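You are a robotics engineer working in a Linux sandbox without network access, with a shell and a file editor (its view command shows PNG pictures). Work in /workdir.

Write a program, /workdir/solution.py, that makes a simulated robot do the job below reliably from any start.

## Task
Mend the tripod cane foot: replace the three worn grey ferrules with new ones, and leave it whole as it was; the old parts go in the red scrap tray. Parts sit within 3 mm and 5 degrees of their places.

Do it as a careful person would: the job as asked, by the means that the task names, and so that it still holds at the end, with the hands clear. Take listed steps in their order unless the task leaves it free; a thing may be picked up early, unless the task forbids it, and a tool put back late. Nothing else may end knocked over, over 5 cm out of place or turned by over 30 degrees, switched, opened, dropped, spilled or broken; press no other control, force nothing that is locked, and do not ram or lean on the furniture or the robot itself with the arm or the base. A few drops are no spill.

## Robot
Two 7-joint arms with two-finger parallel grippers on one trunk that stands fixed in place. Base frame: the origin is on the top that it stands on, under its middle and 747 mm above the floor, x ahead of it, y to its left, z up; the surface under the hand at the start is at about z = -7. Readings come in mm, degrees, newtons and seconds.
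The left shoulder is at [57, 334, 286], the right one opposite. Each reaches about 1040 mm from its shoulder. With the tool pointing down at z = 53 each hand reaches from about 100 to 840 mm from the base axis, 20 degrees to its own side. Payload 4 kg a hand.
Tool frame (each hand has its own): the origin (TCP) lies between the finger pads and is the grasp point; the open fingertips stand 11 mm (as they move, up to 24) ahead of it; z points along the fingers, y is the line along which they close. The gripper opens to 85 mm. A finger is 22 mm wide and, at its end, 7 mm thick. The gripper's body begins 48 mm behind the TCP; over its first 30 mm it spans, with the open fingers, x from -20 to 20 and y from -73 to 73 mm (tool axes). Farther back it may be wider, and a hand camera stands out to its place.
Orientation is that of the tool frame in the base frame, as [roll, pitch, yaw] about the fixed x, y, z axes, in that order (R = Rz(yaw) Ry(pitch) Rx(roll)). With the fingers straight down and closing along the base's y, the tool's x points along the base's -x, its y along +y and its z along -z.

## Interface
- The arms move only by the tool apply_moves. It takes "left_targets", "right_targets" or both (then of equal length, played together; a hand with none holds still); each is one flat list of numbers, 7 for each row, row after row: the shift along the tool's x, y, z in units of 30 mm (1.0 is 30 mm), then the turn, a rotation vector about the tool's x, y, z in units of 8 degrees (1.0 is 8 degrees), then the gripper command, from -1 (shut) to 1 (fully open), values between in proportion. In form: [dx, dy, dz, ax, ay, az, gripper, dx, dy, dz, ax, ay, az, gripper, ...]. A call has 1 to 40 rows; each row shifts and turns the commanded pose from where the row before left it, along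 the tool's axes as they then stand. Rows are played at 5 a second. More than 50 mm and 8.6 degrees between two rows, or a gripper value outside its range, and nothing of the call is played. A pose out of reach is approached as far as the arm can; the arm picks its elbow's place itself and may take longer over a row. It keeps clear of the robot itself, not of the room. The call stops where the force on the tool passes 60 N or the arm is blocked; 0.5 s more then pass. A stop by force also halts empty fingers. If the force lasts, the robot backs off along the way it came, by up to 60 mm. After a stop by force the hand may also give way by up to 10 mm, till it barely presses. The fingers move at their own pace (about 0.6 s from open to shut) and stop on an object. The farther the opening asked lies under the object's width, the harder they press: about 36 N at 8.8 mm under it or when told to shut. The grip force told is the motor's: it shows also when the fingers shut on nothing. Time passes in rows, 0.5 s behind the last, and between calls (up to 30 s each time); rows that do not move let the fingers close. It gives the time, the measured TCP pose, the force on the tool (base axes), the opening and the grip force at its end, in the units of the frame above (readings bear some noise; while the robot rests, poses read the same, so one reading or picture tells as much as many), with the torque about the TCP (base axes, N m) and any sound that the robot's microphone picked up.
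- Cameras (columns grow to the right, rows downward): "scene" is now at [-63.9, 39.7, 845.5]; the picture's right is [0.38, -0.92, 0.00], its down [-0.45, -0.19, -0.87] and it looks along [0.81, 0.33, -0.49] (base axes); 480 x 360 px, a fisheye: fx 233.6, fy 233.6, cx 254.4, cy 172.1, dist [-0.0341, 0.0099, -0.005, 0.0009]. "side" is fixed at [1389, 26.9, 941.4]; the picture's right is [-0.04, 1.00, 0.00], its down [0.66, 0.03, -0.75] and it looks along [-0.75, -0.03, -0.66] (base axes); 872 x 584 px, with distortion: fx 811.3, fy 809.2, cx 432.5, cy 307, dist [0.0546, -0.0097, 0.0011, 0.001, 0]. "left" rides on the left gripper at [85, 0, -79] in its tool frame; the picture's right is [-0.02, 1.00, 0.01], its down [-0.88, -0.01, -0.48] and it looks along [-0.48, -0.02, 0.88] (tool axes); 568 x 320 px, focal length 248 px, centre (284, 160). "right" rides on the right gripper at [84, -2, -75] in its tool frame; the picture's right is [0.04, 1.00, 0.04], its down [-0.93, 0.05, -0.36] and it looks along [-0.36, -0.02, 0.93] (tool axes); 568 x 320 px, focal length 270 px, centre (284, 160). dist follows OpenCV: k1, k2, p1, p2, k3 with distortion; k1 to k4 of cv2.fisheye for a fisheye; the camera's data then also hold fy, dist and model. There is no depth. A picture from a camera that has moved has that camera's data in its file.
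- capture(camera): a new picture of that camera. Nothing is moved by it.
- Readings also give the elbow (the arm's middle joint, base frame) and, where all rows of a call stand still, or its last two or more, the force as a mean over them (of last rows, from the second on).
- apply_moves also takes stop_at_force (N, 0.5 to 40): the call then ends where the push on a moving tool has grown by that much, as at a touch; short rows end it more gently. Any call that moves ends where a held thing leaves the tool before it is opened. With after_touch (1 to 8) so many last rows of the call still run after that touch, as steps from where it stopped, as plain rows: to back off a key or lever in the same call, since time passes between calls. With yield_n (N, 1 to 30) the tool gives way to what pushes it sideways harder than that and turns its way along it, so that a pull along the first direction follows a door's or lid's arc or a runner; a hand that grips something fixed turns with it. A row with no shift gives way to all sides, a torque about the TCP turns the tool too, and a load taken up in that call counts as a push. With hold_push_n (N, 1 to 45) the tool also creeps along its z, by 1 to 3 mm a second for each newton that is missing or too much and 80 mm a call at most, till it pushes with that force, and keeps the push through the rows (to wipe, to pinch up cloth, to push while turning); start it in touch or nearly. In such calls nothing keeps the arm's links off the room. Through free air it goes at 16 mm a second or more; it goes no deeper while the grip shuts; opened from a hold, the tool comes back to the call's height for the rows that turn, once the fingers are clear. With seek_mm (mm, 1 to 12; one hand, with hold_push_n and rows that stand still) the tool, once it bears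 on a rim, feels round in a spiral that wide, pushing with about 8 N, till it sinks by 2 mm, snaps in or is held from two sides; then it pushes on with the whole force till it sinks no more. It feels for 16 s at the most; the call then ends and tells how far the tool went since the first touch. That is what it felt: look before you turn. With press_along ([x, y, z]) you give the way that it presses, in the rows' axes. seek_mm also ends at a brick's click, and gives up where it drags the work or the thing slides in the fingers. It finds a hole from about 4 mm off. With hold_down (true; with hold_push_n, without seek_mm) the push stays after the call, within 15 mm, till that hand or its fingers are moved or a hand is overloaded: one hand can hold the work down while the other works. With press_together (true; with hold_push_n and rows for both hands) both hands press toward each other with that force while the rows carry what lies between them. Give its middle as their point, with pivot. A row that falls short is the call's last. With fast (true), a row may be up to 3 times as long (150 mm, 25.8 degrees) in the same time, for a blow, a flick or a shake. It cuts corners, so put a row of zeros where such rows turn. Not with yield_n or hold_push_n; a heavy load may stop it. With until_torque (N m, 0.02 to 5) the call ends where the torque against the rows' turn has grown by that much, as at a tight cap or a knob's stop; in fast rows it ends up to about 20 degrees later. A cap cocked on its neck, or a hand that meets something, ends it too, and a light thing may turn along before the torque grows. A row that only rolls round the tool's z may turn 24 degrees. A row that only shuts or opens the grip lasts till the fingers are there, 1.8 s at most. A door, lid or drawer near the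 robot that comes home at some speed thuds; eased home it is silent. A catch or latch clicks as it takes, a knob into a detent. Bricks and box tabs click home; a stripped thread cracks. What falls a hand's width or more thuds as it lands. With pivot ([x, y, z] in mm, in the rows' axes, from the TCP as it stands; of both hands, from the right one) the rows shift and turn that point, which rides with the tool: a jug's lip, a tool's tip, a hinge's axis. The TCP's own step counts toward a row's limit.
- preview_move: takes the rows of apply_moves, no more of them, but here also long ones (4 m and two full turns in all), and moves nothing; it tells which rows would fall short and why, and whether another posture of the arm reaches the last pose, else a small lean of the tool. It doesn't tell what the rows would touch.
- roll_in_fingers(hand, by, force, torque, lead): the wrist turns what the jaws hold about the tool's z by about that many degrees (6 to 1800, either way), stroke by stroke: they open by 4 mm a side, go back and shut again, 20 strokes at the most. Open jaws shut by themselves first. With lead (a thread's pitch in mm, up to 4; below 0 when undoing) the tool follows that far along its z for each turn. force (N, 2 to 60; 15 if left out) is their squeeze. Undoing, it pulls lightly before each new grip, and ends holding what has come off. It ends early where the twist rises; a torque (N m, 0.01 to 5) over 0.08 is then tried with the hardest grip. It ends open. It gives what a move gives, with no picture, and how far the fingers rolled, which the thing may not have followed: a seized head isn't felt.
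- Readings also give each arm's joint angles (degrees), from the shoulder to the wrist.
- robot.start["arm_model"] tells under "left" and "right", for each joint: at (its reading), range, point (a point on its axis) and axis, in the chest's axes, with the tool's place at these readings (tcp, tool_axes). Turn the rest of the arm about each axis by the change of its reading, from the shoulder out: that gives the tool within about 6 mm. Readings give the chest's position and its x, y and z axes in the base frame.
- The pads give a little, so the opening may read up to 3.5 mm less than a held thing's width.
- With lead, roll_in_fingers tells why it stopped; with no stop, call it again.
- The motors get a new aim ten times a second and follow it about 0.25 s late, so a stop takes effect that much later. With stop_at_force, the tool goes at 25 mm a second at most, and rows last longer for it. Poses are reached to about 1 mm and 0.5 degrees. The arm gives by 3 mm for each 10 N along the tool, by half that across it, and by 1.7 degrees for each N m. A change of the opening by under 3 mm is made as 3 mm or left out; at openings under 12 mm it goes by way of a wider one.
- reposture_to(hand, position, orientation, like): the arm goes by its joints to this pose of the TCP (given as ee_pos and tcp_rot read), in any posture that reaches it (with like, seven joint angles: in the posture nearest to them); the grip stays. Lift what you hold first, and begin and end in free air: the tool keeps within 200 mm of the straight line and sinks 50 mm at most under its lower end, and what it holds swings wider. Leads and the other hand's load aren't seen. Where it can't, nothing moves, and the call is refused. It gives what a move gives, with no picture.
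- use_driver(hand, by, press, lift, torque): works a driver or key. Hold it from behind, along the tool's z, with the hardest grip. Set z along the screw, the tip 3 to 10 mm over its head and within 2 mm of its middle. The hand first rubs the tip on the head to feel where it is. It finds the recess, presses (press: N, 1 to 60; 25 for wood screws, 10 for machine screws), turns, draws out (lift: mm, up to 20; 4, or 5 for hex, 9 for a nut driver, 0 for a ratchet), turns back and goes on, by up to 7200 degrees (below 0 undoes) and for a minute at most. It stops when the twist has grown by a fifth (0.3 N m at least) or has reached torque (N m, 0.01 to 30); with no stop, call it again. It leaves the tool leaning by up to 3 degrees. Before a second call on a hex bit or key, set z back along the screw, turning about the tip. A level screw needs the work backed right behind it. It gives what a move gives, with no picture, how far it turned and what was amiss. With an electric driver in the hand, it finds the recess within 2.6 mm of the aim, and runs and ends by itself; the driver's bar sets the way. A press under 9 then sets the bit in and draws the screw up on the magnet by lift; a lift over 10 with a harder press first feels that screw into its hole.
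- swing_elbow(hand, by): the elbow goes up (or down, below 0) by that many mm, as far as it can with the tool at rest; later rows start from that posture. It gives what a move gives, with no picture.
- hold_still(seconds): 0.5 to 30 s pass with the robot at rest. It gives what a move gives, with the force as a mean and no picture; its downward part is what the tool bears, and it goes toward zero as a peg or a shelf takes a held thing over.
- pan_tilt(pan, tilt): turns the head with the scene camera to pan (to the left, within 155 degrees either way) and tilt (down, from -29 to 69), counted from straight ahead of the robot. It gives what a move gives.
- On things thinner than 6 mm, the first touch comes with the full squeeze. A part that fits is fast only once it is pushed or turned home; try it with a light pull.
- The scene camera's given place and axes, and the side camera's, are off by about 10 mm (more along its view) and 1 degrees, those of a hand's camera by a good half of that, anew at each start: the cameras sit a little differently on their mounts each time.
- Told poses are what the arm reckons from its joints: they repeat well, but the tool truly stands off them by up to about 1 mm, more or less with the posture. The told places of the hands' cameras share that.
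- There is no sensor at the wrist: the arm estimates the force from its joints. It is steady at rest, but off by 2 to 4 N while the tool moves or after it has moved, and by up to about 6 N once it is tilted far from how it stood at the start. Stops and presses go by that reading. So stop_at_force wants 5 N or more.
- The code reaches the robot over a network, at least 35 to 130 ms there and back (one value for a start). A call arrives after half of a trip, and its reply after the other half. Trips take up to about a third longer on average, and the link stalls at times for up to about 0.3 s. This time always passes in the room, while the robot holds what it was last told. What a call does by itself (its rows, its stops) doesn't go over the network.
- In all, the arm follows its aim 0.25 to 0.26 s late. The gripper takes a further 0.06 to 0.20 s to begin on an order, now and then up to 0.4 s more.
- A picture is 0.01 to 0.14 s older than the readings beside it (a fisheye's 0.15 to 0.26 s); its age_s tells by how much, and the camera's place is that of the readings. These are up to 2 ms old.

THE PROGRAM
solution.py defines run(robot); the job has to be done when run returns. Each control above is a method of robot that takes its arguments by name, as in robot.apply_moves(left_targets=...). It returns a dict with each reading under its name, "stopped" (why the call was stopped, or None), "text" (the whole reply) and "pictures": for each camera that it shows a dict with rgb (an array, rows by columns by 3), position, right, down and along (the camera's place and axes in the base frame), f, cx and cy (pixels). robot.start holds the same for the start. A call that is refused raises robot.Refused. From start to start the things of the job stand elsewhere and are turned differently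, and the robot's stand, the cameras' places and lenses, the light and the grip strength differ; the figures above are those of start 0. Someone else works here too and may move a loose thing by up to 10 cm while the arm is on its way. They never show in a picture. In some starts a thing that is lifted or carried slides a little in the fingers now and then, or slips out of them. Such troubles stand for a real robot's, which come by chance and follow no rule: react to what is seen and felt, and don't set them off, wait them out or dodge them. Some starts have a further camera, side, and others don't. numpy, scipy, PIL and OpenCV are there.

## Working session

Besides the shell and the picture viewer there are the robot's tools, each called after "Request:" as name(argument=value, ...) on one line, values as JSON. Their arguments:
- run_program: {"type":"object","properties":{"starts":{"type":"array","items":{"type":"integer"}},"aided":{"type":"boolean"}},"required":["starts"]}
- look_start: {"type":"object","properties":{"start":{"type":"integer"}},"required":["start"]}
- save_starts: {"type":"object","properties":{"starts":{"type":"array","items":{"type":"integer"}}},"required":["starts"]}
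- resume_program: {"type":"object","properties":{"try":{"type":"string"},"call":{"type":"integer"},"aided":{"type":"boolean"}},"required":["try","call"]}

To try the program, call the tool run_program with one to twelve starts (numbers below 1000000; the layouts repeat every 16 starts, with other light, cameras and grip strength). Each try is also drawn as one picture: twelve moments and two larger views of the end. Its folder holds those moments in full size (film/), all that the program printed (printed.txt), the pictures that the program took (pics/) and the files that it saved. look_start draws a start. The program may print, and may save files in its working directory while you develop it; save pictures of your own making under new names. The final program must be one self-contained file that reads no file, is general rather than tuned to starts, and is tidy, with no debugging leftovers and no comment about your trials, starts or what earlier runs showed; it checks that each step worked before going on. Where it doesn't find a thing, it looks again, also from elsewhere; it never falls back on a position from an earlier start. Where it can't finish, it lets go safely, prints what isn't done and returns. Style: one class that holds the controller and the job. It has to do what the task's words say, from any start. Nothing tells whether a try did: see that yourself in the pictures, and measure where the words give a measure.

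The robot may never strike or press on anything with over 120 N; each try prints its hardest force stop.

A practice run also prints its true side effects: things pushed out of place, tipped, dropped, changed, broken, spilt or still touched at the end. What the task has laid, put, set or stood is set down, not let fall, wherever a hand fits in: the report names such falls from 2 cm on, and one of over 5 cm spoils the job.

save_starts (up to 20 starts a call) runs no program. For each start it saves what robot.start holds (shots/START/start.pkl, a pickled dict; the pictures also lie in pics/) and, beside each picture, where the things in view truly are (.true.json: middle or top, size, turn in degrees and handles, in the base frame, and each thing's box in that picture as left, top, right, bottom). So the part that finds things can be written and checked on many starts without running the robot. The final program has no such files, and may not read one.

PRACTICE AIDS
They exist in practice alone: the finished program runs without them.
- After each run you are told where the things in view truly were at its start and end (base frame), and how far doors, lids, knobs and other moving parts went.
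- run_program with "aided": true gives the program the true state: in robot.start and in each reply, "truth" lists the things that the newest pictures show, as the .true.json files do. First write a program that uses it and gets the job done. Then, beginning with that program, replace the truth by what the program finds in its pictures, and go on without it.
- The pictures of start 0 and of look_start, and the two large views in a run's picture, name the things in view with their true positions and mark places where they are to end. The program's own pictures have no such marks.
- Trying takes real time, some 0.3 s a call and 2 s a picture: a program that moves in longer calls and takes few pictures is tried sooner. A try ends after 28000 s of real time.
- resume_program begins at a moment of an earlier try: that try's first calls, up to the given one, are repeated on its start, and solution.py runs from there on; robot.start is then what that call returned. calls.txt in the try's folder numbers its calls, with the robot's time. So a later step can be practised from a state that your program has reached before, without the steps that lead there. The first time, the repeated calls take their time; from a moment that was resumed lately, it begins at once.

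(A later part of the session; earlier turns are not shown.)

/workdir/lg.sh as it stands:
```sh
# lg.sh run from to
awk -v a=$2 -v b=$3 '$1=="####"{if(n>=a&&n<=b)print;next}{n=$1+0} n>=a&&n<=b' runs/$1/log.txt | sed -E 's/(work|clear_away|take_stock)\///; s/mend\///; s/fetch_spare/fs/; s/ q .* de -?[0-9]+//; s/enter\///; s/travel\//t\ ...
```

Request:
run_program(starts=[6408,6410,6412,6414,6400,6401,6402,6403,6404,6405,6406,6407], aided=false)

```text
start 6408: the program ran to its end; ended at 507 s after 315 calls; force stops 0; side effects: none; picture: runs/024_start6408/film.png
truly, at the start (base frame, mm): new black ferrule middle [683.0, 157.0, 10.0], turned -179.0 degrees; new black ferrule middle [636.0, 93.0, 20.0], turned -128.0 degrees; new black ferrule middle [466.0, 167.0, 20.0], turned 86.0 degrees; worn grey ferrule middle [557.0, -66.0, 90.0], turned 88.0 degrees; worn grey ferrule middle [562.0, 98.0, 90.0], turned 88.0 degrees; worn grey ferrule middle [418.0, 21.0, 90.0], turned 88.0 degrees; scrap top [499.0, -187.0, 5.0], turned -90.0 degrees; tripod cane foot middle [489.0, 18.0, 50.0], turned 88.0 degrees; cane repair board middle [513.0, 18.0, 11.0], turned 88.0 degrees; red scrap tray middle [499.0, -187.0, 16.0], turned -90.0 degrees; blue shorts middle [517.0, 457.0, 24.0], its own corners (two of the hem, then the upper outer ends) [[567.0, 447.0, -7.0], [564.0, 567.0, -7.0], [456.0, 583.0, -4.0], [426.0, 434.0, -6.0]], the middle of its top edge [501.0, 537.0, -7.0], 19% lying open; suction unit middle [537.0, -348.0, 50.0], turned -2.0 degrees; muscle stimulator middle [277.0, -340.0, 50.0], turned -2.0 degrees
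truly, at the end (base frame, mm): new black ferrule middle [557.0, -66.0, 90.0], turned 164.0 degrees; new black ferrule middle [565.0, 98.0, 90.0], turned -159.0 degrees; new black ferrule middle [419.0, 23.0, 90.0], turned 69.0 degrees; worn grey ferrule middle [545.0, -196.0, 24.0], turned -171.0 degrees; worn grey ferrule middle [450.0, -169.0, 24.0], turned 112.0 degrees; worn grey ferrule middle [498.0, -166.0, 24.0], turned 13.0 degrees; scrap top [499.0, -187.0, 5.0], turned -90.0 degrees; suction unit middle [537.0, -348.0, 50.0], turned -2.0 degrees; blue shorts middle [517.0, 457.0, 24.0], its own corners (two of the hem, then the upper outer ends) [[567.0, 447.0, -7.0], [564.0, 567.0, -7.0], [456.0, 583.0, -4.0], [426.0, 434.0, -6.0]], the middle of its top edge [501.0, 537.0, -7.0], 19% lying open; green lead middle [406.0, -431.0, 4.0]; electrotherapy board middle [405.0, -434.0, -4.0], turned -2.0 degrees; yellow lead middle [393.0, -464.0, 4.0]; muscle stimulator middle [277.0, -340.0, 50.0], turned -2.0 degrees; black lead middle [417.0, -500.0, 8.0]; yellow plug middle [595.0, -476.0, 8.0], turned -119.0 degrees; red lead middle [402.0, -525.0, 4.0]
Done: the new ferrules are fitted and the worn ones are in the scrap tray.

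start 6410: the program ran to its end; ended at 554 s after 343 calls; force stops 0; side effects: none; picture: runs/024_start6410/film.png
truly, at the start (base frame, mm): new black ferrule middle [625.0, -74.0, 25.0], turned 144.0 degrees; new black ferrule middle [626.0, 199.0, 25.0], turned 99.0 degrees; new black ferrule middle [395.0, 193.0, 25.0], turned -91.0 degrees; worn grey ferrule middle [578.0, -101.0, 95.0], turned 95.0 degrees; worn grey ferrule middle [565.0, 63.0, 95.0], turned 95.0 degrees; worn grey ferrule middle [430.0, -31.0, 95.0], turned 95.0 degrees; scrap top [531.0, -218.0, 10.0], turned -72.0 degrees; tripod cane foot middle [501.0, -25.0, 55.0], turned 95.0 degrees; red scrap tray middle [531.0, -218.0, 21.0], turned -72.0 degrees; muscle stimulator middle [330.0, -405.0, 55.0], turned 5.0 degrees; blue shorts middle [479.0, 414.0, 29.0], its own corners (two of the hem, then the upper outer ends) [[531.0, 410.0, -3.0], [515.0, 528.0, -3.0], [406.0, 532.0, 1.0], [392.0, 381.0, -1.0]], the middle of its top edge [455.0, 491.0, -3.0], 19% lying open; cane repair board middle [525.0, -23.0, 16.0], turned 95.0 degrees; suction unit middle [590.0, -384.0, 55.0], turned 5.0 degrees; electrotherapy board middle [467.0, -484.0, 1.0], turned 5.0 degrees
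truly, at the end (base frame, mm): new black ferrule middle [567.0, 63.0, 95.0], turned 173.0 degrees; new black ferrule middle [431.0, -29.0, 95.0], turned 71.0 degrees; new black ferrule middle [579.0, -100.0, 95.0], turned -76.0 degrees; worn grey ferrule middle [560.0, -192.0, 29.0], turned 66.0 degrees; worn grey ferrule middle [479.0, -219.0, 29.0], turned -159.0 degrees; worn grey ferrule middle [523.0, -203.0, 29.0], turned 5.0 degrees; scrap top [525.0, -220.0, 10.0], turned -71.0 degrees; blue shorts middle [479.0, 414.0, 29.0], its own corners (two of the hem, then the upper outer ends) [[531.0, 410.0, -3.0], [515.0, 528.0, -3.0], [406.0, 532.0, 1.0], [392.0, 381.0, -1.0]], the middle of its top edge [455.0, 491.0, -3.0], 19% lying open; suction unit middle [590.0, -384.0, 55.0], turned 5.0 degrees; muscle stimulator middle [330.0, -405.0, 55.0], turned 5.0 degrees; electrotherapy board middle [467.0, -484.0, 1.0], turned 5.0 degrees; green lead middle [470.0, -505.0, 9.0]; red scrap tray middle [525.0, -220.0, 21.0], turned -71.0 degrees; yellow lead middle [451.0, -525.0, 9.0]; black lead middle [472.0, -544.0, 9.0]; red lead middle [476.0, -574.0, 9.0]
Done: the new ferrules are fitted and the worn ones are in the scrap tray.

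start 6412: the program ran to its end; ended at 512 s after 326 calls; force stops 0; side effects: none; picture: runs/024_start6412/film.png
truly, at the start (base frame, mm): new black ferrule middle [643.0, 186.0, 20.0], turned -161.0 degrees; new black ferrule middle [564.0, 225.0, 20.0], turned 43.0 degrees; new black ferrule middle [381.0, 287.0, 20.0], turned -136.0 degrees; worn grey ferrule middle [599.0, 12.0, 90.0], turned 98.0 degrees; worn grey ferrule middle [578.0, 174.0, 90.0], turned 98.0 degrees; worn grey ferrule middle [448.0, 74.0, 90.0], turned 98.0 degrees; scrap top [612.0, -93.0, 5.0], turned 97.0 degrees; tripod cane foot middle [518.0, 84.0, 50.0], turned 98.0 degrees; muscle stimulator middle [368.0, -305.0, 50.0], turned 8.0 degrees; cane repair board middle [542.0, 87.0, 11.0], turned 98.0 degrees; red scrap tray middle [612.0, -93.0, 16.0], turned 97.0 degrees; blue shorts middle [474.0, 521.0, 24.0], its own corners (two of the hem, then the upper outer ends) [[526.0, 520.0, -7.0], [503.0, 637.0, -7.0], [394.0, 635.0, -4.0], [389.0, 484.0, -6.0]], the middle of its top edge [446.0, 597.0, -7.0], 19% lying open; suction unit middle [625.0, -270.0, 50.0], turned 8.0 degrees
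truly, at the end (base frame, mm): new black ferrule middle [580.0, 174.0, 90.0], turned -118.0 degrees; new black ferrule middle [601.0, 11.0, 90.0], turned 26.0 degrees; new black ferrule middle [450.0, 74.0, 90.0], turned -141.0 degrees; worn grey ferrule middle [655.0, -70.0, 24.0], turned 23.0 degrees; worn grey ferrule middle [559.0, -85.0, 24.0], turned 128.0 degrees; worn grey ferrule middle [608.0, -77.0, 24.0], turned 127.0 degrees; scrap top [613.0, -93.0, 5.0], turned 97.0 degrees; muscle stimulator middle [368.0, -305.0, 50.0], turned 8.0 degrees; green lead middle [489.0, -391.0, 5.0]; yellow lead middle [523.0, -412.0, 4.0]; electrotherapy board middle [508.0, -377.0, -4.0], turned 8.0 degrees; black lead middle [505.0, -443.0, 4.0]; red lead middle [521.0, -468.0, 4.0]; suction unit middle [625.0, -270.0, 50.0], turned 8.0 degrees; blue shorts middle [474.0, 521.0, 24.0], its own corners (two of the hem, then the upper outer ends) [[526.0, 520.0, -7.0], [503.0, 637.0, -7.0], [394.0, 635.0, -4.0], [389.0, 484.0, -6.0]], the middle of its top edge [446.0, 597.0, -7.0], 19% lying open; blue lead middle [525.0, -498.0, 4.0]
Done: the new ferrules are fitted and the worn ones are in the scrap tray.

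start 6414: the program ran to its end; ended at 826 s after 524 calls; force stops 0; side effects: none; picture: runs/024_start6414/film.png
truly, at the start (base frame, mm): new black ferrule middle [672.0, 157.0, 22.0], turned -28.0 degrees; new black ferrule middle [563.0, 81.0, 22.0], turned 160.0 degrees; new black ferrule middle [416.0, 32.0, 22.0], turned -126.0 degrees; worn grey ferrule middle [586.0, -142.0, 92.0], turned 85.0 degrees; worn grey ferrule middle [601.0, 22.0, 92.0], turned 85.0 degrees; worn grey ferrule middle [452.0, -47.0, 92.0], turned 85.0 degrees; scrap top [515.0, -234.0, 8.0], turned -108.0 degrees; red scrap tray middle [515.0, -234.0, 19.0], turned -108.0 degrees; suction unit middle [548.0, -422.0, 52.0], turned -5.0 degrees; tripod cane foot middle [523.0, -54.0, 53.0], turned 85.0 degrees; muscle stimulator middle [289.0, -398.0, 52.0], turned -5.0 degrees; cane repair board middle [547.0, -56.0, 14.0], turned 85.0 degrees; electrotherapy board middle [410.0, -500.0, -1.0], turned -5.0 degrees; blue shorts middle [578.0, 383.0, 26.0], its own corners (two of the hem, then the upper outer ends) [[628.0, 370.0, -5.0], [632.0, 489.0, -5.0], [526.0, 512.0, -1.0], [487.0, 366.0, -3.0]], the middle of its top edge [567.0, 463.0, -5.0], 19% lying open; yellow lead middle [406.0, -539.0, 6.0]; black lead middle [396.0, -548.0, 8.0]
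truly, at the end (base frame, mm): new black ferrule middle [599.0, 22.0, 92.0], turned -71.0 degrees; new black ferrule middle [589.0, -141.0, 92.0], turned 161.0 degrees; new black ferrule middle [452.0, -51.0, 92.0], turned -122.0 degrees; worn grey ferrule middle [465.0, -232.0, 26.0], turned -169.0 degrees; worn grey ferrule middle [557.0, -260.0, 26.0], turned 117.0 degrees; worn grey ferrule middle [511.0, -247.0, 26.0], turned 40.0 degrees; scrap top [515.0, -235.0, 8.0], turned -108.0 degrees; suction unit middle [548.0, -422.0, 52.0], turned -5.0 degrees; blue shorts middle [578.0, 383.0, 26.0], its own corners (two of the hem, then the upper outer ends) [[628.0, 370.0, -5.0], [632.0, 489.0, -5.0], [526.0, 512.0, -1.0], [487.0, 366.0, -3.0]], the middle of its top edge [567.0, 463.0, -5.0], 19% lying open; muscle stimulator middle [289.0, -398.0, 52.0], turned -5.0 degrees; red scrap tray middle [515.0, -235.0, 19.0], turned -108.0 degrees; electrotherapy board middle [410.0, -500.0, -1.0], turned -5.0 degrees; yellow lead middle [406.0, -539.0, 6.0]; black lead middle [396.0, -548.0, 8.0]; green lead middle [409.0, -567.0, 9.0]; green plug middle [621.0, -531.0, 11.0], turned -86.0 degrees
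Setback: stopped in row 4 (left hand): the held thing left the tool; the commanded pose is now the measured one
Done: the new ferrules are fitted and the worn ones are in the scrap tray.

start 6400: the program ran to its end; ended at 480 s after 309 calls; force stops 0; side effects: none; picture: runs/024_start6400/film.png
truly, at the start (base frame, mm): new black ferrule middle [698.0, 190.0, 21.0], turned -128.0 degrees; new black ferrule middle [708.0, 72.0, 21.0], turned 115.0 degrees; new black ferrule middle [504.0, 135.0, 21.0], turned 67.0 degrees; worn grey ferrule middle [617.0, -87.0, 91.0], turned 92.0 degrees; worn grey ferrule middle [612.0, 77.0, 91.0], turned 92.0 degrees; worn grey ferrule middle [473.0, -9.0, 91.0], turned 92.0 degrees; scrap top [607.0, -198.0, 7.0], turned -97.0 degrees; tripod cane foot middle [543.0, -7.0, 52.0], turned 92.0 degrees; cane repair board middle [568.0, -6.0, 13.0], turned 92.0 degrees; blue shorts middle [546.0, 433.0, 25.0], its own corners (two of the hem, then the upper outer ends) [[597.0, 426.0, -6.0], [587.0, 545.0, -6.0], [478.0, 555.0, -2.0], [457.0, 405.0, -4.0]], the middle of its top edge [525.0, 511.0, -6.0], 19% lying open; muscle stimulator middle [353.0, -378.0, 51.0], turned 2.0 degrees
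truly, at the end (base frame, mm): new black ferrule middle [618.0, -89.0, 91.0], turned -142.0 degrees; new black ferrule middle [617.0, 75.0, 91.0], turned 86.0 degrees; new black ferrule middle [476.0, -9.0, 91.0], turned 57.0 degrees; worn grey ferrule middle [656.0, -191.0, 25.0], turned 46.0 degrees; worn grey ferrule middle [555.0, -206.0, 25.0], turned 127.0 degrees; worn grey ferrule middle [609.0, -186.0, 25.0], turned 152.0 degrees; scrap top [609.0, -199.0, 7.0], turned -96.0 degrees; muscle stimulator middle [353.0, -378.0, 51.0], turned 2.0 degrees; blue shorts middle [546.0, 433.0, 25.0], its own corners (two of the hem, then the upper outer ends) [[597.0, 426.0, -6.0], [587.0, 545.0, -6.0], [478.0, 555.0, -2.0], [457.0, 405.0, -4.0]], the middle of its top edge [525.0, 511.0, -6.0], 19% lying open; suction unit middle [613.0, -370.0, 51.0], turned 2.0 degrees; electrotherapy board middle [486.0, -464.0, -2.0], turned 2.0 degrees; yellow lead middle [487.0, -503.0, 5.0]; black lead middle [480.0, -519.0, 7.0]; green lead middle [479.0, -522.0, 9.0]; red lead middle [488.0, -544.0, 5.0]; green plug middle [283.0, -459.0, 10.0], turned 27.0 degrees
Done: the new ferrules are fitted and the worn ones are in the scrap tray.

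start 6401: the program ran to its end; ended at 519 s after 317 calls; force stops 0; side effects: none; picture: runs/024_start6401/film.png
truly, at the start (base frame, mm): new black ferrule middle [590.0, -79.0, 25.0], turned -125.0 degrees; new black ferrule middle [564.0, 72.0, 25.0], turned -4.0 degrees; new black ferrule middle [412.0, 219.0, 25.0], turned -22.0 degrees; worn grey ferrule middle [519.0, -94.0, 95.0], turned 102.0 degrees; worn grey ferrule middle [486.0, 67.0, 95.0], turned 102.0 degrees; worn grey ferrule middle [364.0, -42.0, 95.0], turned 102.0 degrees; scrap top [476.0, -228.0, 11.0], turned -73.0 degrees; tripod cane foot middle [433.0, -28.0, 56.0], turned 102.0 degrees; red scrap tray middle [476.0, -228.0, 22.0], turned -73.0 degrees; cane repair board middle [457.0, -23.0, 17.0], turned 102.0 degrees; blue shorts middle [358.0, 405.0, 29.0], its own corners (two of the hem, then the upper outer ends) [[410.0, 407.0, -2.0], [379.0, 523.0, -2.0], [271.0, 514.0, 2.0], [276.0, 362.0, 0.0]], the middle of its top edge [324.0, 479.0, -2.0], 19% lying open
truly, at the end (base frame, mm): new black ferrule middle [520.0, -93.0, 95.0], turned -93.0 degrees; new black ferrule middle [486.0, 67.0, 95.0], turned 23.0 degrees; new black ferrule middle [364.0, -43.0, 95.0], turned -15.0 degrees; worn grey ferrule middle [526.0, -223.0, 29.0], turned 42.0 degrees; worn grey ferrule middle [424.0, -225.0, 29.0], turned -123.0 degrees; worn grey ferrule middle [471.0, -212.0, 29.0], turned 177.0 degrees; scrap top [476.0, -228.0, 11.0], turned -73.0 degrees; suction unit middle [565.0, -373.0, 55.0], turned 12.0 degrees; blue shorts middle [358.0, 405.0, 29.0], its own corners (two of the hem, then the upper outer ends) [[410.0, 407.0, -2.0], [379.0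, 523.0, -2.0], [271.0, 514.0, 2.0], [276.0, 362.0, 0.0]], the middle of its top edge [324.0, 479.0, -2.0], 19% lying open; muscle stimulator middle [310.0, -426.0, 55.0], turned 12.0 degrees; green lead middle [456.0, -486.0, 9.0]; red scrap tray middle [476.0, -228.0, 22.0], turned -73.0 degrees; electrotherapy board middle [456.0, -488.0, 2.0], turned 12.0 degrees; yellow lead middle [462.0, -510.0, 9.0]; black lead middle [450.0, -553.0, 11.0]; red lead middle [465.0, -572.0, 9.0]
Done: the new ferrules are fitted and the worn ones are in the scrap tray.

start 6402: the program ran to its end; ended at 523 s after 331 calls; force stops 0; side effects: none; picture: runs/024_start6402/film.png
truly, at the start (base frame, mm): new black ferrule middle [591.0, 37.0, 22.0], turned -86.0 degrees; new black ferrule middle [612.0, 143.0, 22.0], turned -35.0 degrees; new black ferrule middle [522.0, 208.0, 22.0], turned -110.0 degrees; worn grey ferrule middle [546.0, -115.0, 92.0], turned 94.0 degrees; worn grey ferrule middle [534.0, 48.0, 92.0], turned 94.0 degrees; worn grey ferrule middle [398.0, -44.0, 92.0], turned 94.0 degrees; scrap top [487.0, -210.0, 8.0], turned -93.0 degrees; red scrap tray middle [487.0, -210.0, 19.0], turned -93.0 degrees; tripod cane foot middle [469.0, -39.0, 53.0], turned 94.0 degrees; cane repair board middle [493.0, -37.0, 14.0], turned 94.0 degrees; suction unit middle [553.0, -399.0, 52.0], turned 4.0 degrees; blue shorts middle [453.0, 401.0, 27.0], its own corners (two of the hem, then the upper outer ends) [[504.0, 396.0, -5.0], [489.0, 515.0, -5.0], [380.0, 520.0, -1.0], [365.0, 369.0, -3.0]], the middle of its top edge [429.0, 478.0, -5.0], 19% lying open; muscle stimulator middle [294.0, -417.0, 52.0], turned 4.0 degrees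; electrotherapy board middle [430.0, -497.0, -1.0], turned 4.0 degrees; green lead middle [438.0, -505.0, 7.0]
truly, at the end (base frame, mm): new black ferrule middle [535.0, 47.0, 92.0], turned -110.0 degrees; new black ferrule middle [548.0, -116.0, 92.0], turned -50.0 degrees; new black ferrule middle [400.0, -45.0, 92.0], turned -96.0 degrees; worn grey ferrule middle [535.0, -223.0, 26.0], turned 168.0 degrees; worn grey ferrule middle [440.0, -191.0, 26.0], turned 109.0 degrees; worn grey ferrule middle [488.0, -222.0, 26.0], turned 54.0 degrees; scrap top [488.0, -211.0, 8.0], turned -93.0 degrees; suction unit middle [553.0, -399.0, 52.0], turned 4.0 degrees; blue shorts middle [453.0, 401.0, 27.0], its own corners (two of the hem, then the upper outer ends) [[504.0, 396.0, -5.0], [489.0, 515.0, -5.0], [380.0, 520.0, -1.0], [365.0, 369.0, -3.0]], the middle of its top edge [429.0, 478.0, -5.0], 19% lying open; muscle stimulator middle [294.0, -417.0, 52.0], turned 4.0 degrees; green lead middle [438.0, -505.0, 7.0]; electrotherapy board middle [430.0, -497.0, -1.0], turned 4.0 degrees; red scrap tray middle [488.0, -211.0, 19.0], turned -93.0 degrees; yellow lead middle [417.0, -532.0, 7.0]; black lead middle [427.0, -581.0, 9.0]; yellow plug middle [634.0, -516.0, 11.0], turned -69.0 degrees
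Done: the new ferrules are fitted and the worn ones are in the scrap tray.

start 6403: the program ran to its end; ended at 893 s after 502 calls; force stops 0; side effects: qc new1 on the floor; picture: runs/024_start6403/film.png
truly, at the start (base frame, mm): new black ferrule middle [678.0, 20.0, 27.0], turned -23.0 degrees; new black ferrule middle [686.0, 138.0, 27.0], turned 102.0 degrees; new black ferrule middle [444.0, 110.0, 27.0], turned 158.0 degrees; worn grey ferrule middle [617.0, -55.0, 97.0], turned 100.0 degrees; worn grey ferrule middle [588.0, 107.0, 97.0], turned 100.0 degrees; worn grey ferrule middle [463.0, 0.0, 97.0], turned 100.0 degrees; scrap top [590.0, -166.0, 13.0], turned -83.0 degrees; tripod cane foot middle [533.0, 13.0, 58.0], turned 100.0 degrees; muscle stimulator middle [401.0, -382.0, 57.0], turned 10.0 degrees; cane repair board middle [556.0, 17.0, 19.0], turned 100.0 degrees; red scrap tray middle [590.0, -166.0, 24.0], turned -83.0 degrees; blue shorts middle [468.0, 448.0, 32.0], its own corners (two of the hem, then the upper outer ends) [[520.0, 449.0, 0.0], [492.0, 565.0, 0.0], [383.0, 558.0, 4.0], [385.0, 407.0, 2.0]], the middle of its top edge [436.0, 522.0, 0.0], 19% lying open; suction unit middle [656.0, -335.0, 57.0], turned 10.0 degrees
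truly, at the end (base frame, mm): new black ferrule middle [616.0, -59.0, 97.0], turned -23.0 degrees; new black ferrule middle [723.0, 256.0, -725.0], turned -69.0 degrees; new black ferrule middle [463.0, 3.0, 97.0], turned 158.0 degrees; worn grey ferrule middle [636.0, -145.0, 31.0], turned 68.0 degrees; worn grey ferrule middle [541.0, -156.0, 31.0], turned 129.0 degrees; worn grey ferrule middle [587.0, -152.0, 31.0], turned 166.0 degrees; scrap top [590.0, -167.0, 13.0], turned -83.0 degrees; muscle stimulator middle [401.0, -382.0, 57.0], turned 10.0 degrees; blue shorts middle [468.0, 448.0, 32.0], its own corners (two of the hem, then the upper outer ends) [[520.0, 449.0, 0.0], [492.0, 565.0, 0.0], [383.0, 558.0, 4.0], [385.0, 407.0, 2.0]], the middle of its top edge [436.0, 522.0, 0.0], 19% lying open; green lead middle [534.0, -444.0, 12.0]; electrotherapy board middle [545.0, -447.0, 4.0], turned 10.0 degrees; suction unit middle [656.0, -335.0, 57.0], turned 10.0 degrees; yellow lead middle [540.0, -498.0, 13.0]; black lead middle [568.0, -522.0, 14.0]; red lead middle [559.0, -528.0, 12.0]; green plug middle [319.0, -487.0, 16.0], turned 100.0 degrees
Setback: a new ferrule is not where it was
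Not done: 2 of the legs lack a new ferrule that is pressed home; 1 of the worn ferrules are not in the scrap tray

start 6404: the program ran to its end; ended at 604 s after 378 calls; force stops 0; side effects: none; picture: runs/024_start6404/film.png
truly, at the start (base frame, mm): new black ferrule middle [582.0, 155.0, 19.0], turned 71.0 degrees; new black ferrule middle [501.0, 149.0, 19.0], turned 170.0 degrees; new black ferrule middle [385.0, 163.0, 19.0], turned 114.0 degrees; worn grey ferrule middle [533.0, -90.0, 89.0], turned 102.0 degrees; worn grey ferrule middle [499.0, 70.0, 89.0], turned 102.0 degrees; worn grey ferrule middle [377.0, -39.0, 89.0], turned 102.0 degrees; scrap top [487.0, -188.0, 4.0], turned -86.0 degrees; blue shorts middle [370.0, 408.0, 23.0], its own corners (two of the hem, then the upper outer ends) [[422.0, 411.0, -8.0], [390.0, 526.0, -8.0], [282.0, 516.0, -5.0], [288.0, 365.0, -7.0]], the middle of its top edge [336.0, 481.0, -8.0], 19% lying open; tripod cane foot middle [446.0, -25.0, 49.0], turned 102.0 degrees; cane repair board middle [470.0, -20.0, 10.0], turned 102.0 degrees; red scrap tray middle [487.0, -188.0, 15.0], turned -86.0 degrees; muscle stimulator middle [326.0, -424.0, 49.0], turned 12.0 degrees
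truly, at the end (base frame, mm): new black ferrule middle [498.0, 72.0, 89.0], turned -6.0 degrees; new black ferrule middle [378.0, -40.0, 89.0], turned 142.0 degrees; new black ferrule middle [535.0, -88.0, 89.0], turned 86.0 degrees; worn grey ferrule middle [536.0, -196.0, 23.0], turned 42.0 degrees; worn grey ferrule middle [439.0, -174.0, 23.0], turned 133.0 degrees; worn grey ferrule middle [485.0, -171.0, 23.0], turned 176.0 degrees; scrap top [488.0, -187.0, 4.0], turned -86.0 degrees; suction unit middle [580.0, -370.0, 49.0], turned 12.0 degrees; blue shorts middle [370.0, 408.0, 23.0], its own corners (two of the hem, then the upper outer ends) [[422.0, 411.0, -8.0], [390.0, 526.0, -8.0], [282.0, 516.0, -5.0], [288.0, 365.0, -7.0]], the middle of its top edge [336.0, 481.0, -8.0], 19% lying open; muscle stimulator middle [326.0, -424.0, 49.0], turned 12.0 degrees; green lead middle [472.0, -486.0, 3.0]; yellow lead middle [480.0, -498.0, 4.0]; electrotherapy board middle [471.0, -485.0, -5.0], turned 12.0 degrees; black lead middle [476.0, -537.0, 3.0]; red scrap tray middle [488.0, -187.0, 15.0], turned -86.0 degrees; red lead middle [481.0, -568.0, 3.0]
Setback: stopped in row 4 (right hand): the held thing left the tool; the commanded pose is now the measured one
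Setback: the fingers met something on their way in
Done: the new ferrules are fitted and the worn ones are in the scrap tray.

start 6405: the program ran to its end; ended at 504 s after 313 calls; force stops 0; side effects: none; picture: runs/024_start6405/film.png
truly, at the start (base frame, mm): new black ferrule middle [598.0, 95.0, 19.0], turned 74.0 degrees; new black ferrule middle [539.0, 182.0, 19.0], turned 41.0 degrees; new black ferrule middle [355.0, 6.0, 19.0], turned 116.0 degrees; worn grey ferrule middle [621.0, -61.0, 89.0], turned 121.0 degrees; worn grey ferrule middle [537.0, 80.0, 89.0], turned 121.0 degrees; worn grey ferrule middle [457.0, -63.0, 89.0], turned 121.0 degrees; scrap top [629.0, -181.0, 5.0], turned 134.0 degrees; tripod cane foot middle [518.0, -27.0, 50.0], turned 121.0 degrees; cane repair board middle [539.0, -15.0, 11.0], turned 121.0 degrees; blue shorts middle [306.0, 359.0, 24.0], its own corners (two of the hem, then the upper outer ends) [[355.0, 377.0, -8.0], [288.0, 477.0, -8.0], [188.0, 433.0, -4.0], [242.0, 291.0, -6.0]], the middle of its top edge [251.0, 417.0, -8.0], 19% lying open; red scrap tray middle [629.0, -181.0, 16.0], turned 134.0 degrees; muscle stimulator middle [531.0, -443.0, 49.0], turned 31.0 degrees
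truly, at the end (base frame, mm): new black ferrule middle [539.0, 79.0, 89.0], turned 104.0 degrees; new black ferrule middle [622.0, -63.0, 89.0], turned 38.0 degrees; new black ferrule middle [458.0, -64.0, 89.0], turned 130.0 degrees; worn grey ferrule middle [671.0, -155.0, 23.0], turned 106.0 degrees; worn grey ferrule middle [583.0, -200.0, 23.0], turned -135.0 degrees; worn grey ferrule middle [616.0, -168.0, 23.0], turned 30.0 degrees; scrap top [630.0, -182.0, 5.0], turned 134.0 degrees; muscle stimulator middle [531.0, -443.0, 49.0], turned 31.0 degrees; blue shorts middle [306.0, 359.0, 24.0], its own corners (two of the hem, then the upper outer ends) [[355.0, 377.0, -8.0], [288.0, 477.0, -8.0], [188.0, 433.0, -4.0], [242.0, 291.0, -6.0]], the middle of its top edge [251.0, 417.0, -8.0], 19% lying open; yellow plug middle [506.0, -598.0, 8.0], turned 115.0 degrees; red scrap tray middle [630.0, -182.0, 16.0], turned 134.0 degrees; electrotherapy board middle [689.0, -454.0, -4.0], turned 31.0 degrees; yellow lead middle [694.0, -482.0, 4.0]; black plug middle [522.0, -622.0, 8.0], turned -58.0 degrees; suction unit middle [755.0, -311.0, 49.0], turned 31.0 degrees; green lead middle [708.0, -489.0, 7.0]
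Done: the new ferrules are fitted and the worn ones are in the scrap tray.

start 6406: the program ran to its end; ended at 510 s after 325 calls; force stops 0; side effects: none; picture: runs/024_start6406/film.png
truly, at the start (base frame, mm): new black ferrule middle [620.0, 105.0, 27.0], turned -30.0 degrees; new black ferrule middle [502.0, 128.0, 27.0], turned -21.0 degrees; new black ferrule middle [401.0, 133.0, 27.0], turned -130.0 degrees; worn grey ferrule middle [619.0, -120.0, 97.0], turned 95.0 degrees; worn grey ferrule middle [604.0, 44.0, 97.0], turned 95.0 degrees; worn grey ferrule middle [470.0, -50.0, 97.0], turned 95.0 degrees; scrap top [578.0, -231.0, 12.0], turned 102.0 degrees; tripod cane foot middle [540.0, -44.0, 57.0], turned 95.0 degrees; blue shorts middle [517.0, 395.0, 31.0], its own corners (two of the hem, then the upper outer ends) [[568.0, 391.0, 0.0], [551.0, 509.0, 0.0], [442.0, 513.0, 3.0], [430.0, 362.0, 1.0]], the middle of its top edge [492.0, 472.0, 0.0], 19% lying open; red scrap tray middle [578.0, -231.0, 23.0], turned 102.0 degrees; cane repair board middle [565.0, -42.0, 18.0], turned 95.0 degrees; muscle stimulator middle [372.0, -425.0, 57.0], turned 5.0 degrees; suction unit middle [631.0, -403.0, 57.0], turned 5.0 degrees
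truly, at the end (base frame, mm): new black ferrule middle [607.0, 43.0, 97.0], turned -30.0 degrees; new black ferrule middle [473.0, -51.0, 97.0], turned -33.0 degrees; new black ferrule middle [621.0, -120.0, 97.0], turned -81.0 degrees; worn grey ferrule middle [622.0, -206.0, 31.0], turned 65.0 degrees; worn grey ferrule middle [528.0, -225.0, 31.0], turned 140.0 degrees; worn grey ferrule middle [577.0, -216.0, 31.0], turned 5.0 degrees; scrap top [581.0, -232.0, 12.0], turned 102.0 degrees; muscle stimulator middle [372.0, -425.0, 57.0], turned 5.0 degrees; blue shorts middle [517.0, 395.0, 31.0], its own corners (two of the hem, then the upper outer ends) [[568.0, 391.0, 0.0], [551.0, 509.0, 0.0], [442.0, 513.0, 3.0], [430.0, 362.0, 1.0]], the middle of its top edge [492.0, 472.0, 0.0], 19% lying open; suction unit middle [631.0, -403.0, 57.0], turned 5.0 degrees; green lead middle [513.0, -511.0, 11.0]; electrotherapy board middle [510.0, -504.0, 3.0], turned 5.0 degrees; red scrap tray middle [581.0, -232.0, 23.0], turned 102.0 degrees; yellow lead middle [507.0, -539.0, 11.0]; black lead middle [516.0, -573.0, 11.0]; red lead middle [518.0, -594.0, 11.0]
Done: the new ferrules are fitted and the worn ones are in the scrap tray.

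start 6407: the program ran to its end; ended at 627 s after 397 calls; force stops 0; side effects: none; picture: runs/024_start6407/film.png
truly, at the start (base frame, mm): new black ferrule middle [612.0, -37.0, 24.0], turned 96.0 degrees; new black ferrule middle [485.0, 184.0, 24.0], turned -114.0 degrees; new black ferrule middle [377.0, 142.0, 24.0], turned 83.0 degrees; worn grey ferrule middle [550.0, -130.0, 94.0], turned 95.0 degrees; worn grey ferrule middle [535.0, 34.0, 94.0], turned 95.0 degrees; worn grey ferrule middle [401.0, -61.0, 94.0], turned 95.0 degrees; scrap top [486.0, -230.0, 9.0], turned -83.0 degrees; tripod cane foot middle [472.0, -54.0, 54.0], turned 95.0 degrees; red scrap tray middle [486.0, -230.0, 20.0], turned -83.0 degrees; cane repair board middle [496.0, -52.0, 15.0], turned 95.0 degrees; blue shorts middle [447.0, 385.0, 28.0], its own corners (two of the hem, then the upper outer ends) [[498.0, 381.0, -4.0], [481.0, 499.0, -4.0], [372.0, 502.0, 0.0], [360.0, 351.0, -2.0]], the middle of its top edge [421.0, 461.0, -4.0], 19% lying open; suction unit middle [563.0, -412.0, 54.0], turned 5.0 degrees; muscle stimulator middle [305.0, -436.0, 54.0], turned 5.0 degrees
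truly, at the end (base frame, mm): new black ferrule middle [550.0, -130.0, 94.0], turned 88.0 degrees; new black ferrule middle [537.0, 34.0, 94.0], turned 146.0 degrees; new black ferrule middle [402.0, -59.0, 94.0], turned 67.0 degrees; worn grey ferrule middle [536.0, -236.0, 28.0], turned 34.0 degrees; worn grey ferrule middle [437.0, -220.0, 28.0], turned 125.0 degrees; worn grey ferrule middle [485.0, -213.0, 28.0], turned 6.0 degrees; scrap top [487.0, -229.0, 9.0], turned -83.0 degrees; suction unit middle [563.0, -412.0, 54.0], turned 5.0 degrees; blue shorts middle [447.0, 385.0, 28.0], its own corners (two of the hem, then the upper outer ends) [[498.0, 381.0, -4.0], [481.0, 499.0, -4.0], [372.0, 502.0, 0.0], [360.0, 351.0, -2.0]], the middle of its top edge [421.0, 461.0, -4.0], 19% lying open; muscle stimulator middle [305.0, -436.0, 54.0], turned 5.0 degrees; red scrap tray middle [487.0, -229.0, 20.0], turned -83.0 degrees; green lead middle [447.0, -523.0, 8.0]; electrotherapy board middle [442.0, -514.0, 0.0], turned 5.0 degrees; yellow lead middle [451.0, -548.0, 8.0]; black lead middle [440.0, -578.0, 8.0]; green plug middle [670.0, -491.0, 12.0], turned 99.0 degrees
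Setback: stopped in row 7 (left hand): the held thing left the tool; the commanded pose is now the measured one
Done: the new ferrules are fitted and the worn ones are in the scrap tray.
```

View /workdir/runs/024_start6403/film.png

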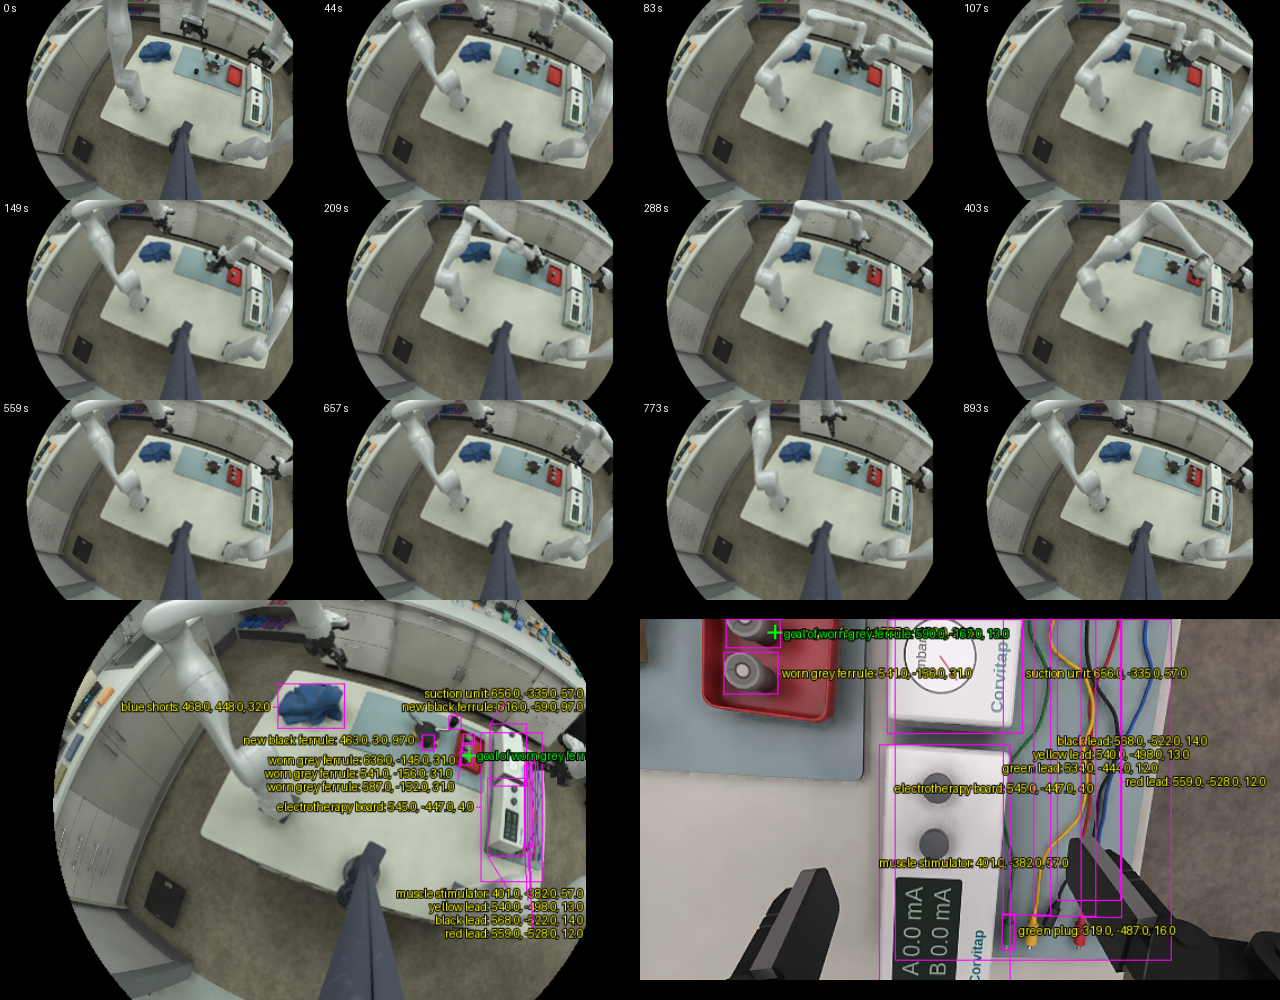

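```bash
cd /workdir/runs/024_start6403; ls; ls film; ls pics | wc -l; ls pics | head -20; head -c 900 calls.txt; echo; grep -n "####" ../023_start4803/log.txt ../018_start3203/log.txt; sh ../../lg.sh 2>/dev/null; cd /workdir; sh lg.sh 023_start4803 70 82
```

```text
calls.txt
film
film.png
pics
printed.txt
solution.py
00_0s.png
01_44s.png
02_83s.png
03_107s.png
04_149s.png
05_209s.png
06_288s.png
07_403s.png
08_559s.png
09_657s.png
10_773s.png
11_893s.png
202
000_left.json
000_left.png
000_right.json
000_right.png
000_scene.json
000_scene.png
000_side.json
000_side.png
001_left.json
001_left.png
002_right.json
002_right.png
008_left.json
008_left.png
012_left.json
012_left.png
014_left.json
014_left.png
017_left.json
017_left.png
1 0.1 s capture
2 0.1 s capture
3 9.0 s reposture_to
4 18.3 s reposture_to
5 21.3 s apply_moves
6 21.4 s capture
7 23.4 s apply_moves
8 24.7 s apply_moves
9 24.8 s capture
10 27.6 s apply_moves
11 27.6 s capture
12 29.7 s apply_moves
13 29.8 s capture
14 31.8 s apply_moves
15 33.6 s swing_elbow
16 35.8 s apply_moves
17 35.9 s capture
18 39.0 s apply_moves
19 40.6 s swing_elbow
20 44.0 s apply_moves
21 45.6 s swing_elbow
22 45.6 s capture
23 47.8 s apply_moves
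24 49.2 s apply_moves
25 49.3 s capture
26 51.3 s apply_moves
27 52.9 s swing_elbow
28 53.0 s capture
29 55.3 s apply_moves
30 56.7 s swing_elbow
31 58.4 s apply_moves
32 58.5 s capture
33 62.7 s apply_moves
34 64.8 s apply_moves
35 67.6 s apply_moves
36 67.7 s capture
37 70.9 s apply_moves
38 73.2 s apply_moves
39 74.0 s apply_moves
40 77.3 s apply_moves
41 78.1 s apply_moves
42 79.5 s apply_moves
43 83.2 s apply_moves
44 85.0 s sw
../023_start4803/log.txt:168:#### Setback: a new ferrule is not where it was
../023_start4803/log.txt:345:#### Done: new ferrules fitted, worn ones in the tray.
../023_start4803/log.txt:346:#### end ['new', 'new', 'new'] cpu 15
../018_start3203/log.txt:461:#### Done: new ferrules fitted, worn ones in the tray.
../018_start3203/log.txt:462:#### end ['new', 'new', 'new'] cpu 53
70 t121 discard/set_down/move r p 585 -152 88 r -180 -20 90 F -1 -0 2 w 33 84  
71 t126 discard/set_down/feel r p 585 -153 48 r 180 -20 90 F -1 -1 2 w 33 85 row 20 (right hand): touch 
72 t127 discard/set_down/let_go/grip r p 585 -153 48 r 180 -20 90 F -1 -1 1 w 46 0  
73 t128 discard/set_down/let_go/move r p 585 -161 87 r 180 -20 90 F 0 -0 -2 w 46 0  
74 t131 fs/look_at_foot/look/t/move r p 522 -34 321 r -180 -20 50 F -0 -1 0 w 46 0  
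75 fs/look_at_foot/look/see right 
76 t134 fs/pick_up/aim_at/t/move r p 443 83 181 r 180 -20 90 F 0 -1 0 w 50 0  
77 fs/pick_up/aim_at/see right 
78 t135 fs/pick_up/aim_at/move r p 443 99 92 r -180 -20 90 F -1 -0 0 w 50 0  
79 fs/pick_up/aim_at/see right 
80 t136 fs/pick_up/reach_round/move r p 444 100 79 r -180 -20 90 F -2 -0 1 w 50 0  
81 t139 fs/pick_up/reach_round/feel r p 444 106 48 r 180 -20 90 F -0 -0 2 w 50 0  
82 t140 fs/pick_up/reach_round/move r p 444 107 48 r 180 -20 90 F -1 -0 0 w 50 0  
```

```bash
cd /workdir/runs/024_start6403; ls pics/*.png | xargs -n1 basename | tr '\n' ' '; echo; grep capture calls.txt | awk '{printf "%s:%s ",$1,$2}'; cat /workdir/mos.py
```

```text
000_left.png 000_right.png 000_scene.png 000_side.png 001_left.png 002_right.png 008_left.png 012_left.png 014_left.png 017_left.png 022_left.png 028_right.png 032_right.png 035_right.png 040_right.png 045_left.png 057_right.png 059_right.png 088_right.png 096_right.png 098_right.png 101_right.png 108_right.png 110_right.png 112_right.png 121_right.png 128_left.png 131_left.png 157_left.png 166_right.png 168_right.png 193_right.png 203_left.png 205_left.png 207_left.png 214_left.png 216_left.png 218_left.png 226_left.png 235_right.png 237_right.png 265_right.png 273_left.png 275_left.png 300_left.png 306_left.png 309_left.png 313_left.png 315_left.png 318_right.png 320_right.png 324_right.png 330_right.png 335_left.png 340_left.png 345_left.png 350_left.png 356_right.png 361_right.png 366_left.png 372_left.png 376_right.png 380_right.png 386_left.png 390_left.png 394_left.png 396_left.png 400_right.png 402_right.png 406_right.png 411_right.png 418_left.png 424_left.png 428_left.png 433_left.png 439_right.png 444_right.png 449_left.png 454_left.png 459_right.png 463_right.png 468_left.png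 472_left.png 478_left.png 480_left.png 483_right.png 485_right.png 489_right.png 494_right.png 500_left.png 505_left.png 509_left.png 514_left.png 520_right.png 525_right.png 530_left.png 535_left.png 540_right.png 544_right.png 549_left.png 554_left.png 
1:0.1 2:0.1 6:21.4 9:24.8 11:27.6 13:29.8 17:35.9 22:45.6 25:49.3 28:53.0 32:58.5 36:67.7 45:85.1 47:85.9 71:118.9 77:129.6 79:132.3 81:133.6 87:141.1 89:143.4 91:145.1 99:156.3 105:167.9 107:168.8 130:201.2 138:219.1 140:220.0 162:252.4 170:276.1 172:279.0 174:280.4 180:288.1 182:290.1 184:291.8 192:302.0 200:317.5 202:318.3 228:358.5 235:371.3 237:372.1 260:404.8 266:415.8 269:420.2 272:426.4 274:428.5 277:435.3 279:437.6 283:446.2 288:454.5 293:464.4 298:472.4 302:482.2 307:490.5 312:502.9 317:511.0 322:524.3 327:532.1 331:545.7 335:552.3 340:564.8 344:570.7 348:582.1 350:584.4 353:590.0 355:592.1 359:600.8 364:608.3 371:620.7 376:628.9 380:638.2 385:646.4 390:658.5 395:667.3 400:680.3 405:688.0 409:700.6 413:707.2 418:719.7 422:725.6 427:738.5 429:740.7 432:747.0 434:749.4 438:757.4 443:765.7 448:776.3 453:785.1 457:794.4 462:802.5 467:816.3 472:824.9 477:837.5 482:845.2 486:858.2 490:864.7 495:876.8 500:884.3 import sys,cv2,numpy as np
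# usage: mos.py cols scale file[:x0,y0,x1,y1] ...
cols=int(sys.argv[1]); W=int(sys.argv[2]); ims=[]
for a in sys.argv[3:]:
    f,*c=a.split(':'); im=cv2.imread(f)
    if c:
        x0,y0,x1,y1=map(int,c[0].split(',')); im=im[y0:y1,x0:x1]
    im=cv2.resize(im,(W,int(W*im.shape[0]/im.shape[1])),interpolation=cv2.INTER_CUBIC)
    im=(255*(im/255.)**0.75).astype('u1')
    cv2.putText(im,f.split('/')[-1],(4,16),0,.5,(0,255,255),1); ims.append(im)
rows=[]
for i in range(0,len(ims),cols):
    r=ims[i:i+cols]; H=max(x.shape[0] for x in r)
    r=[np.pad(x,((0,H-x.shape[0]),(0,0),(0,0))) for x in r]+[np.zeros((H,W,3),'u1')]*(cols-len(r))
    rows.append(np.hstack(r))
cv2.imwrite('/workdir/m0.png',np.vstack(rows))
```

```bash
cd /workdir/runs/024_start6403/pics; python3 /workdir/mos.py 3 480 014_left.png 096_right.png 098_right.png 121_right.png 157_left.png 203_left.png 205_left.png 226_left.png 265_right.png 306_left.png 309_left.png 313_left.png
```

```text
(no output)
```

View /workdir/m0.png

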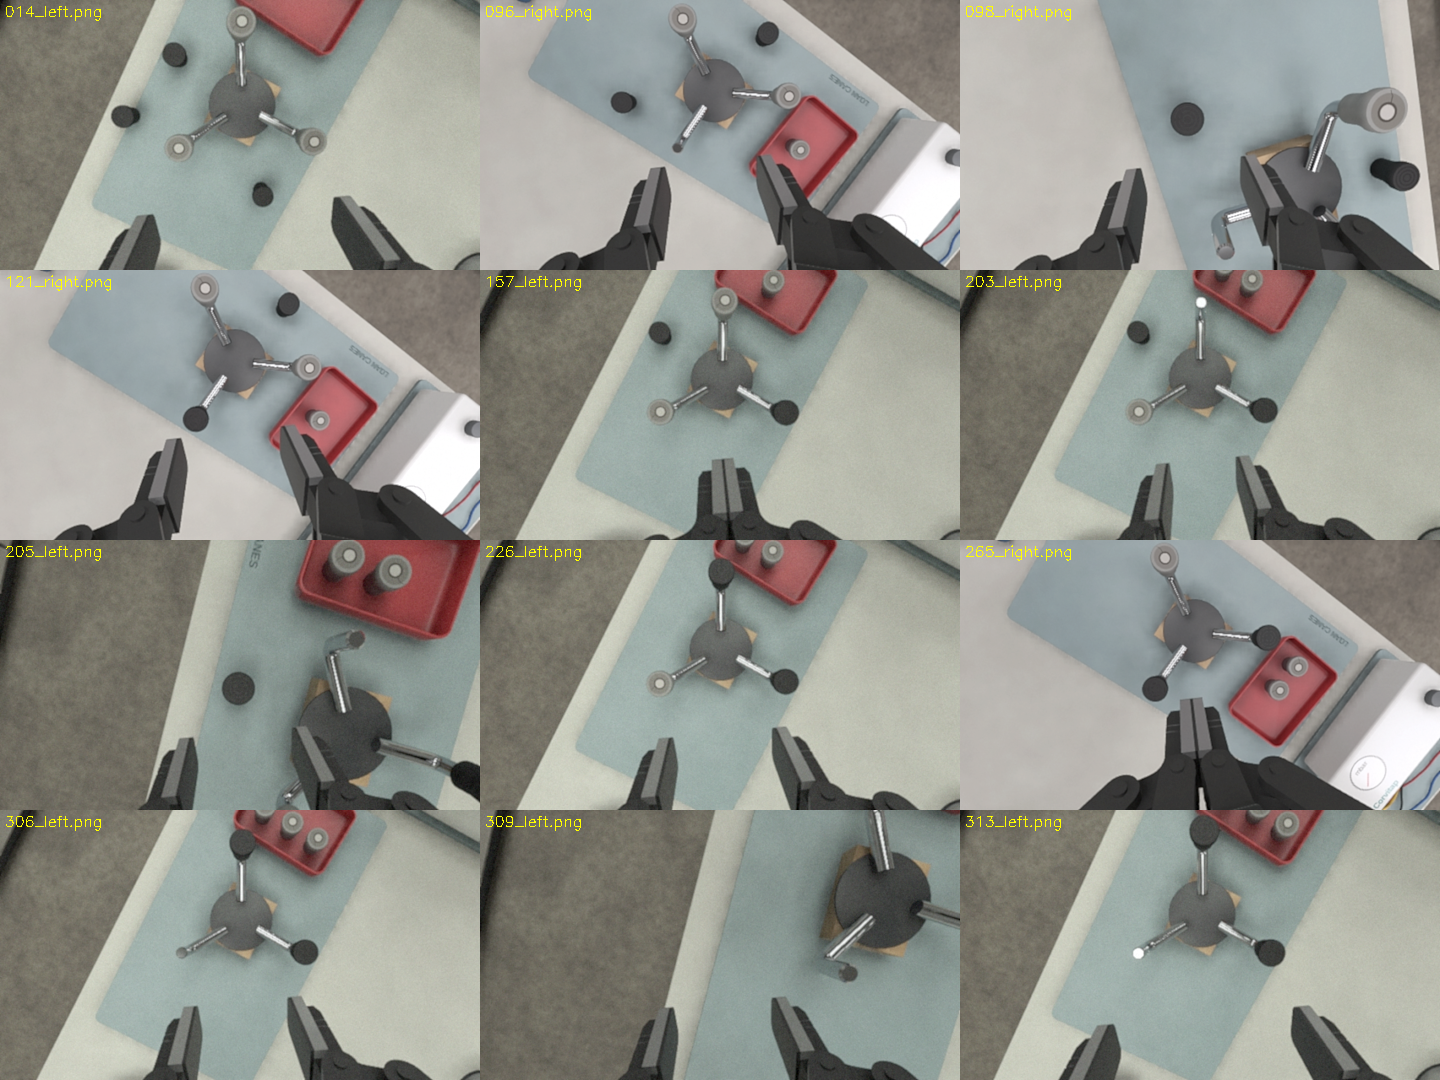

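```bash
cd /workdir/runs/024_start6403/pics; python3 /workdir/mos.py 3 480 008_left.png 012_left.png 017_left.png 022_left.png 028_right.png 032_right.png 035_right.png 040_right.png 045_left.png 057_right.png 059_right.png 088_right.png
```

```text
(no output)
```

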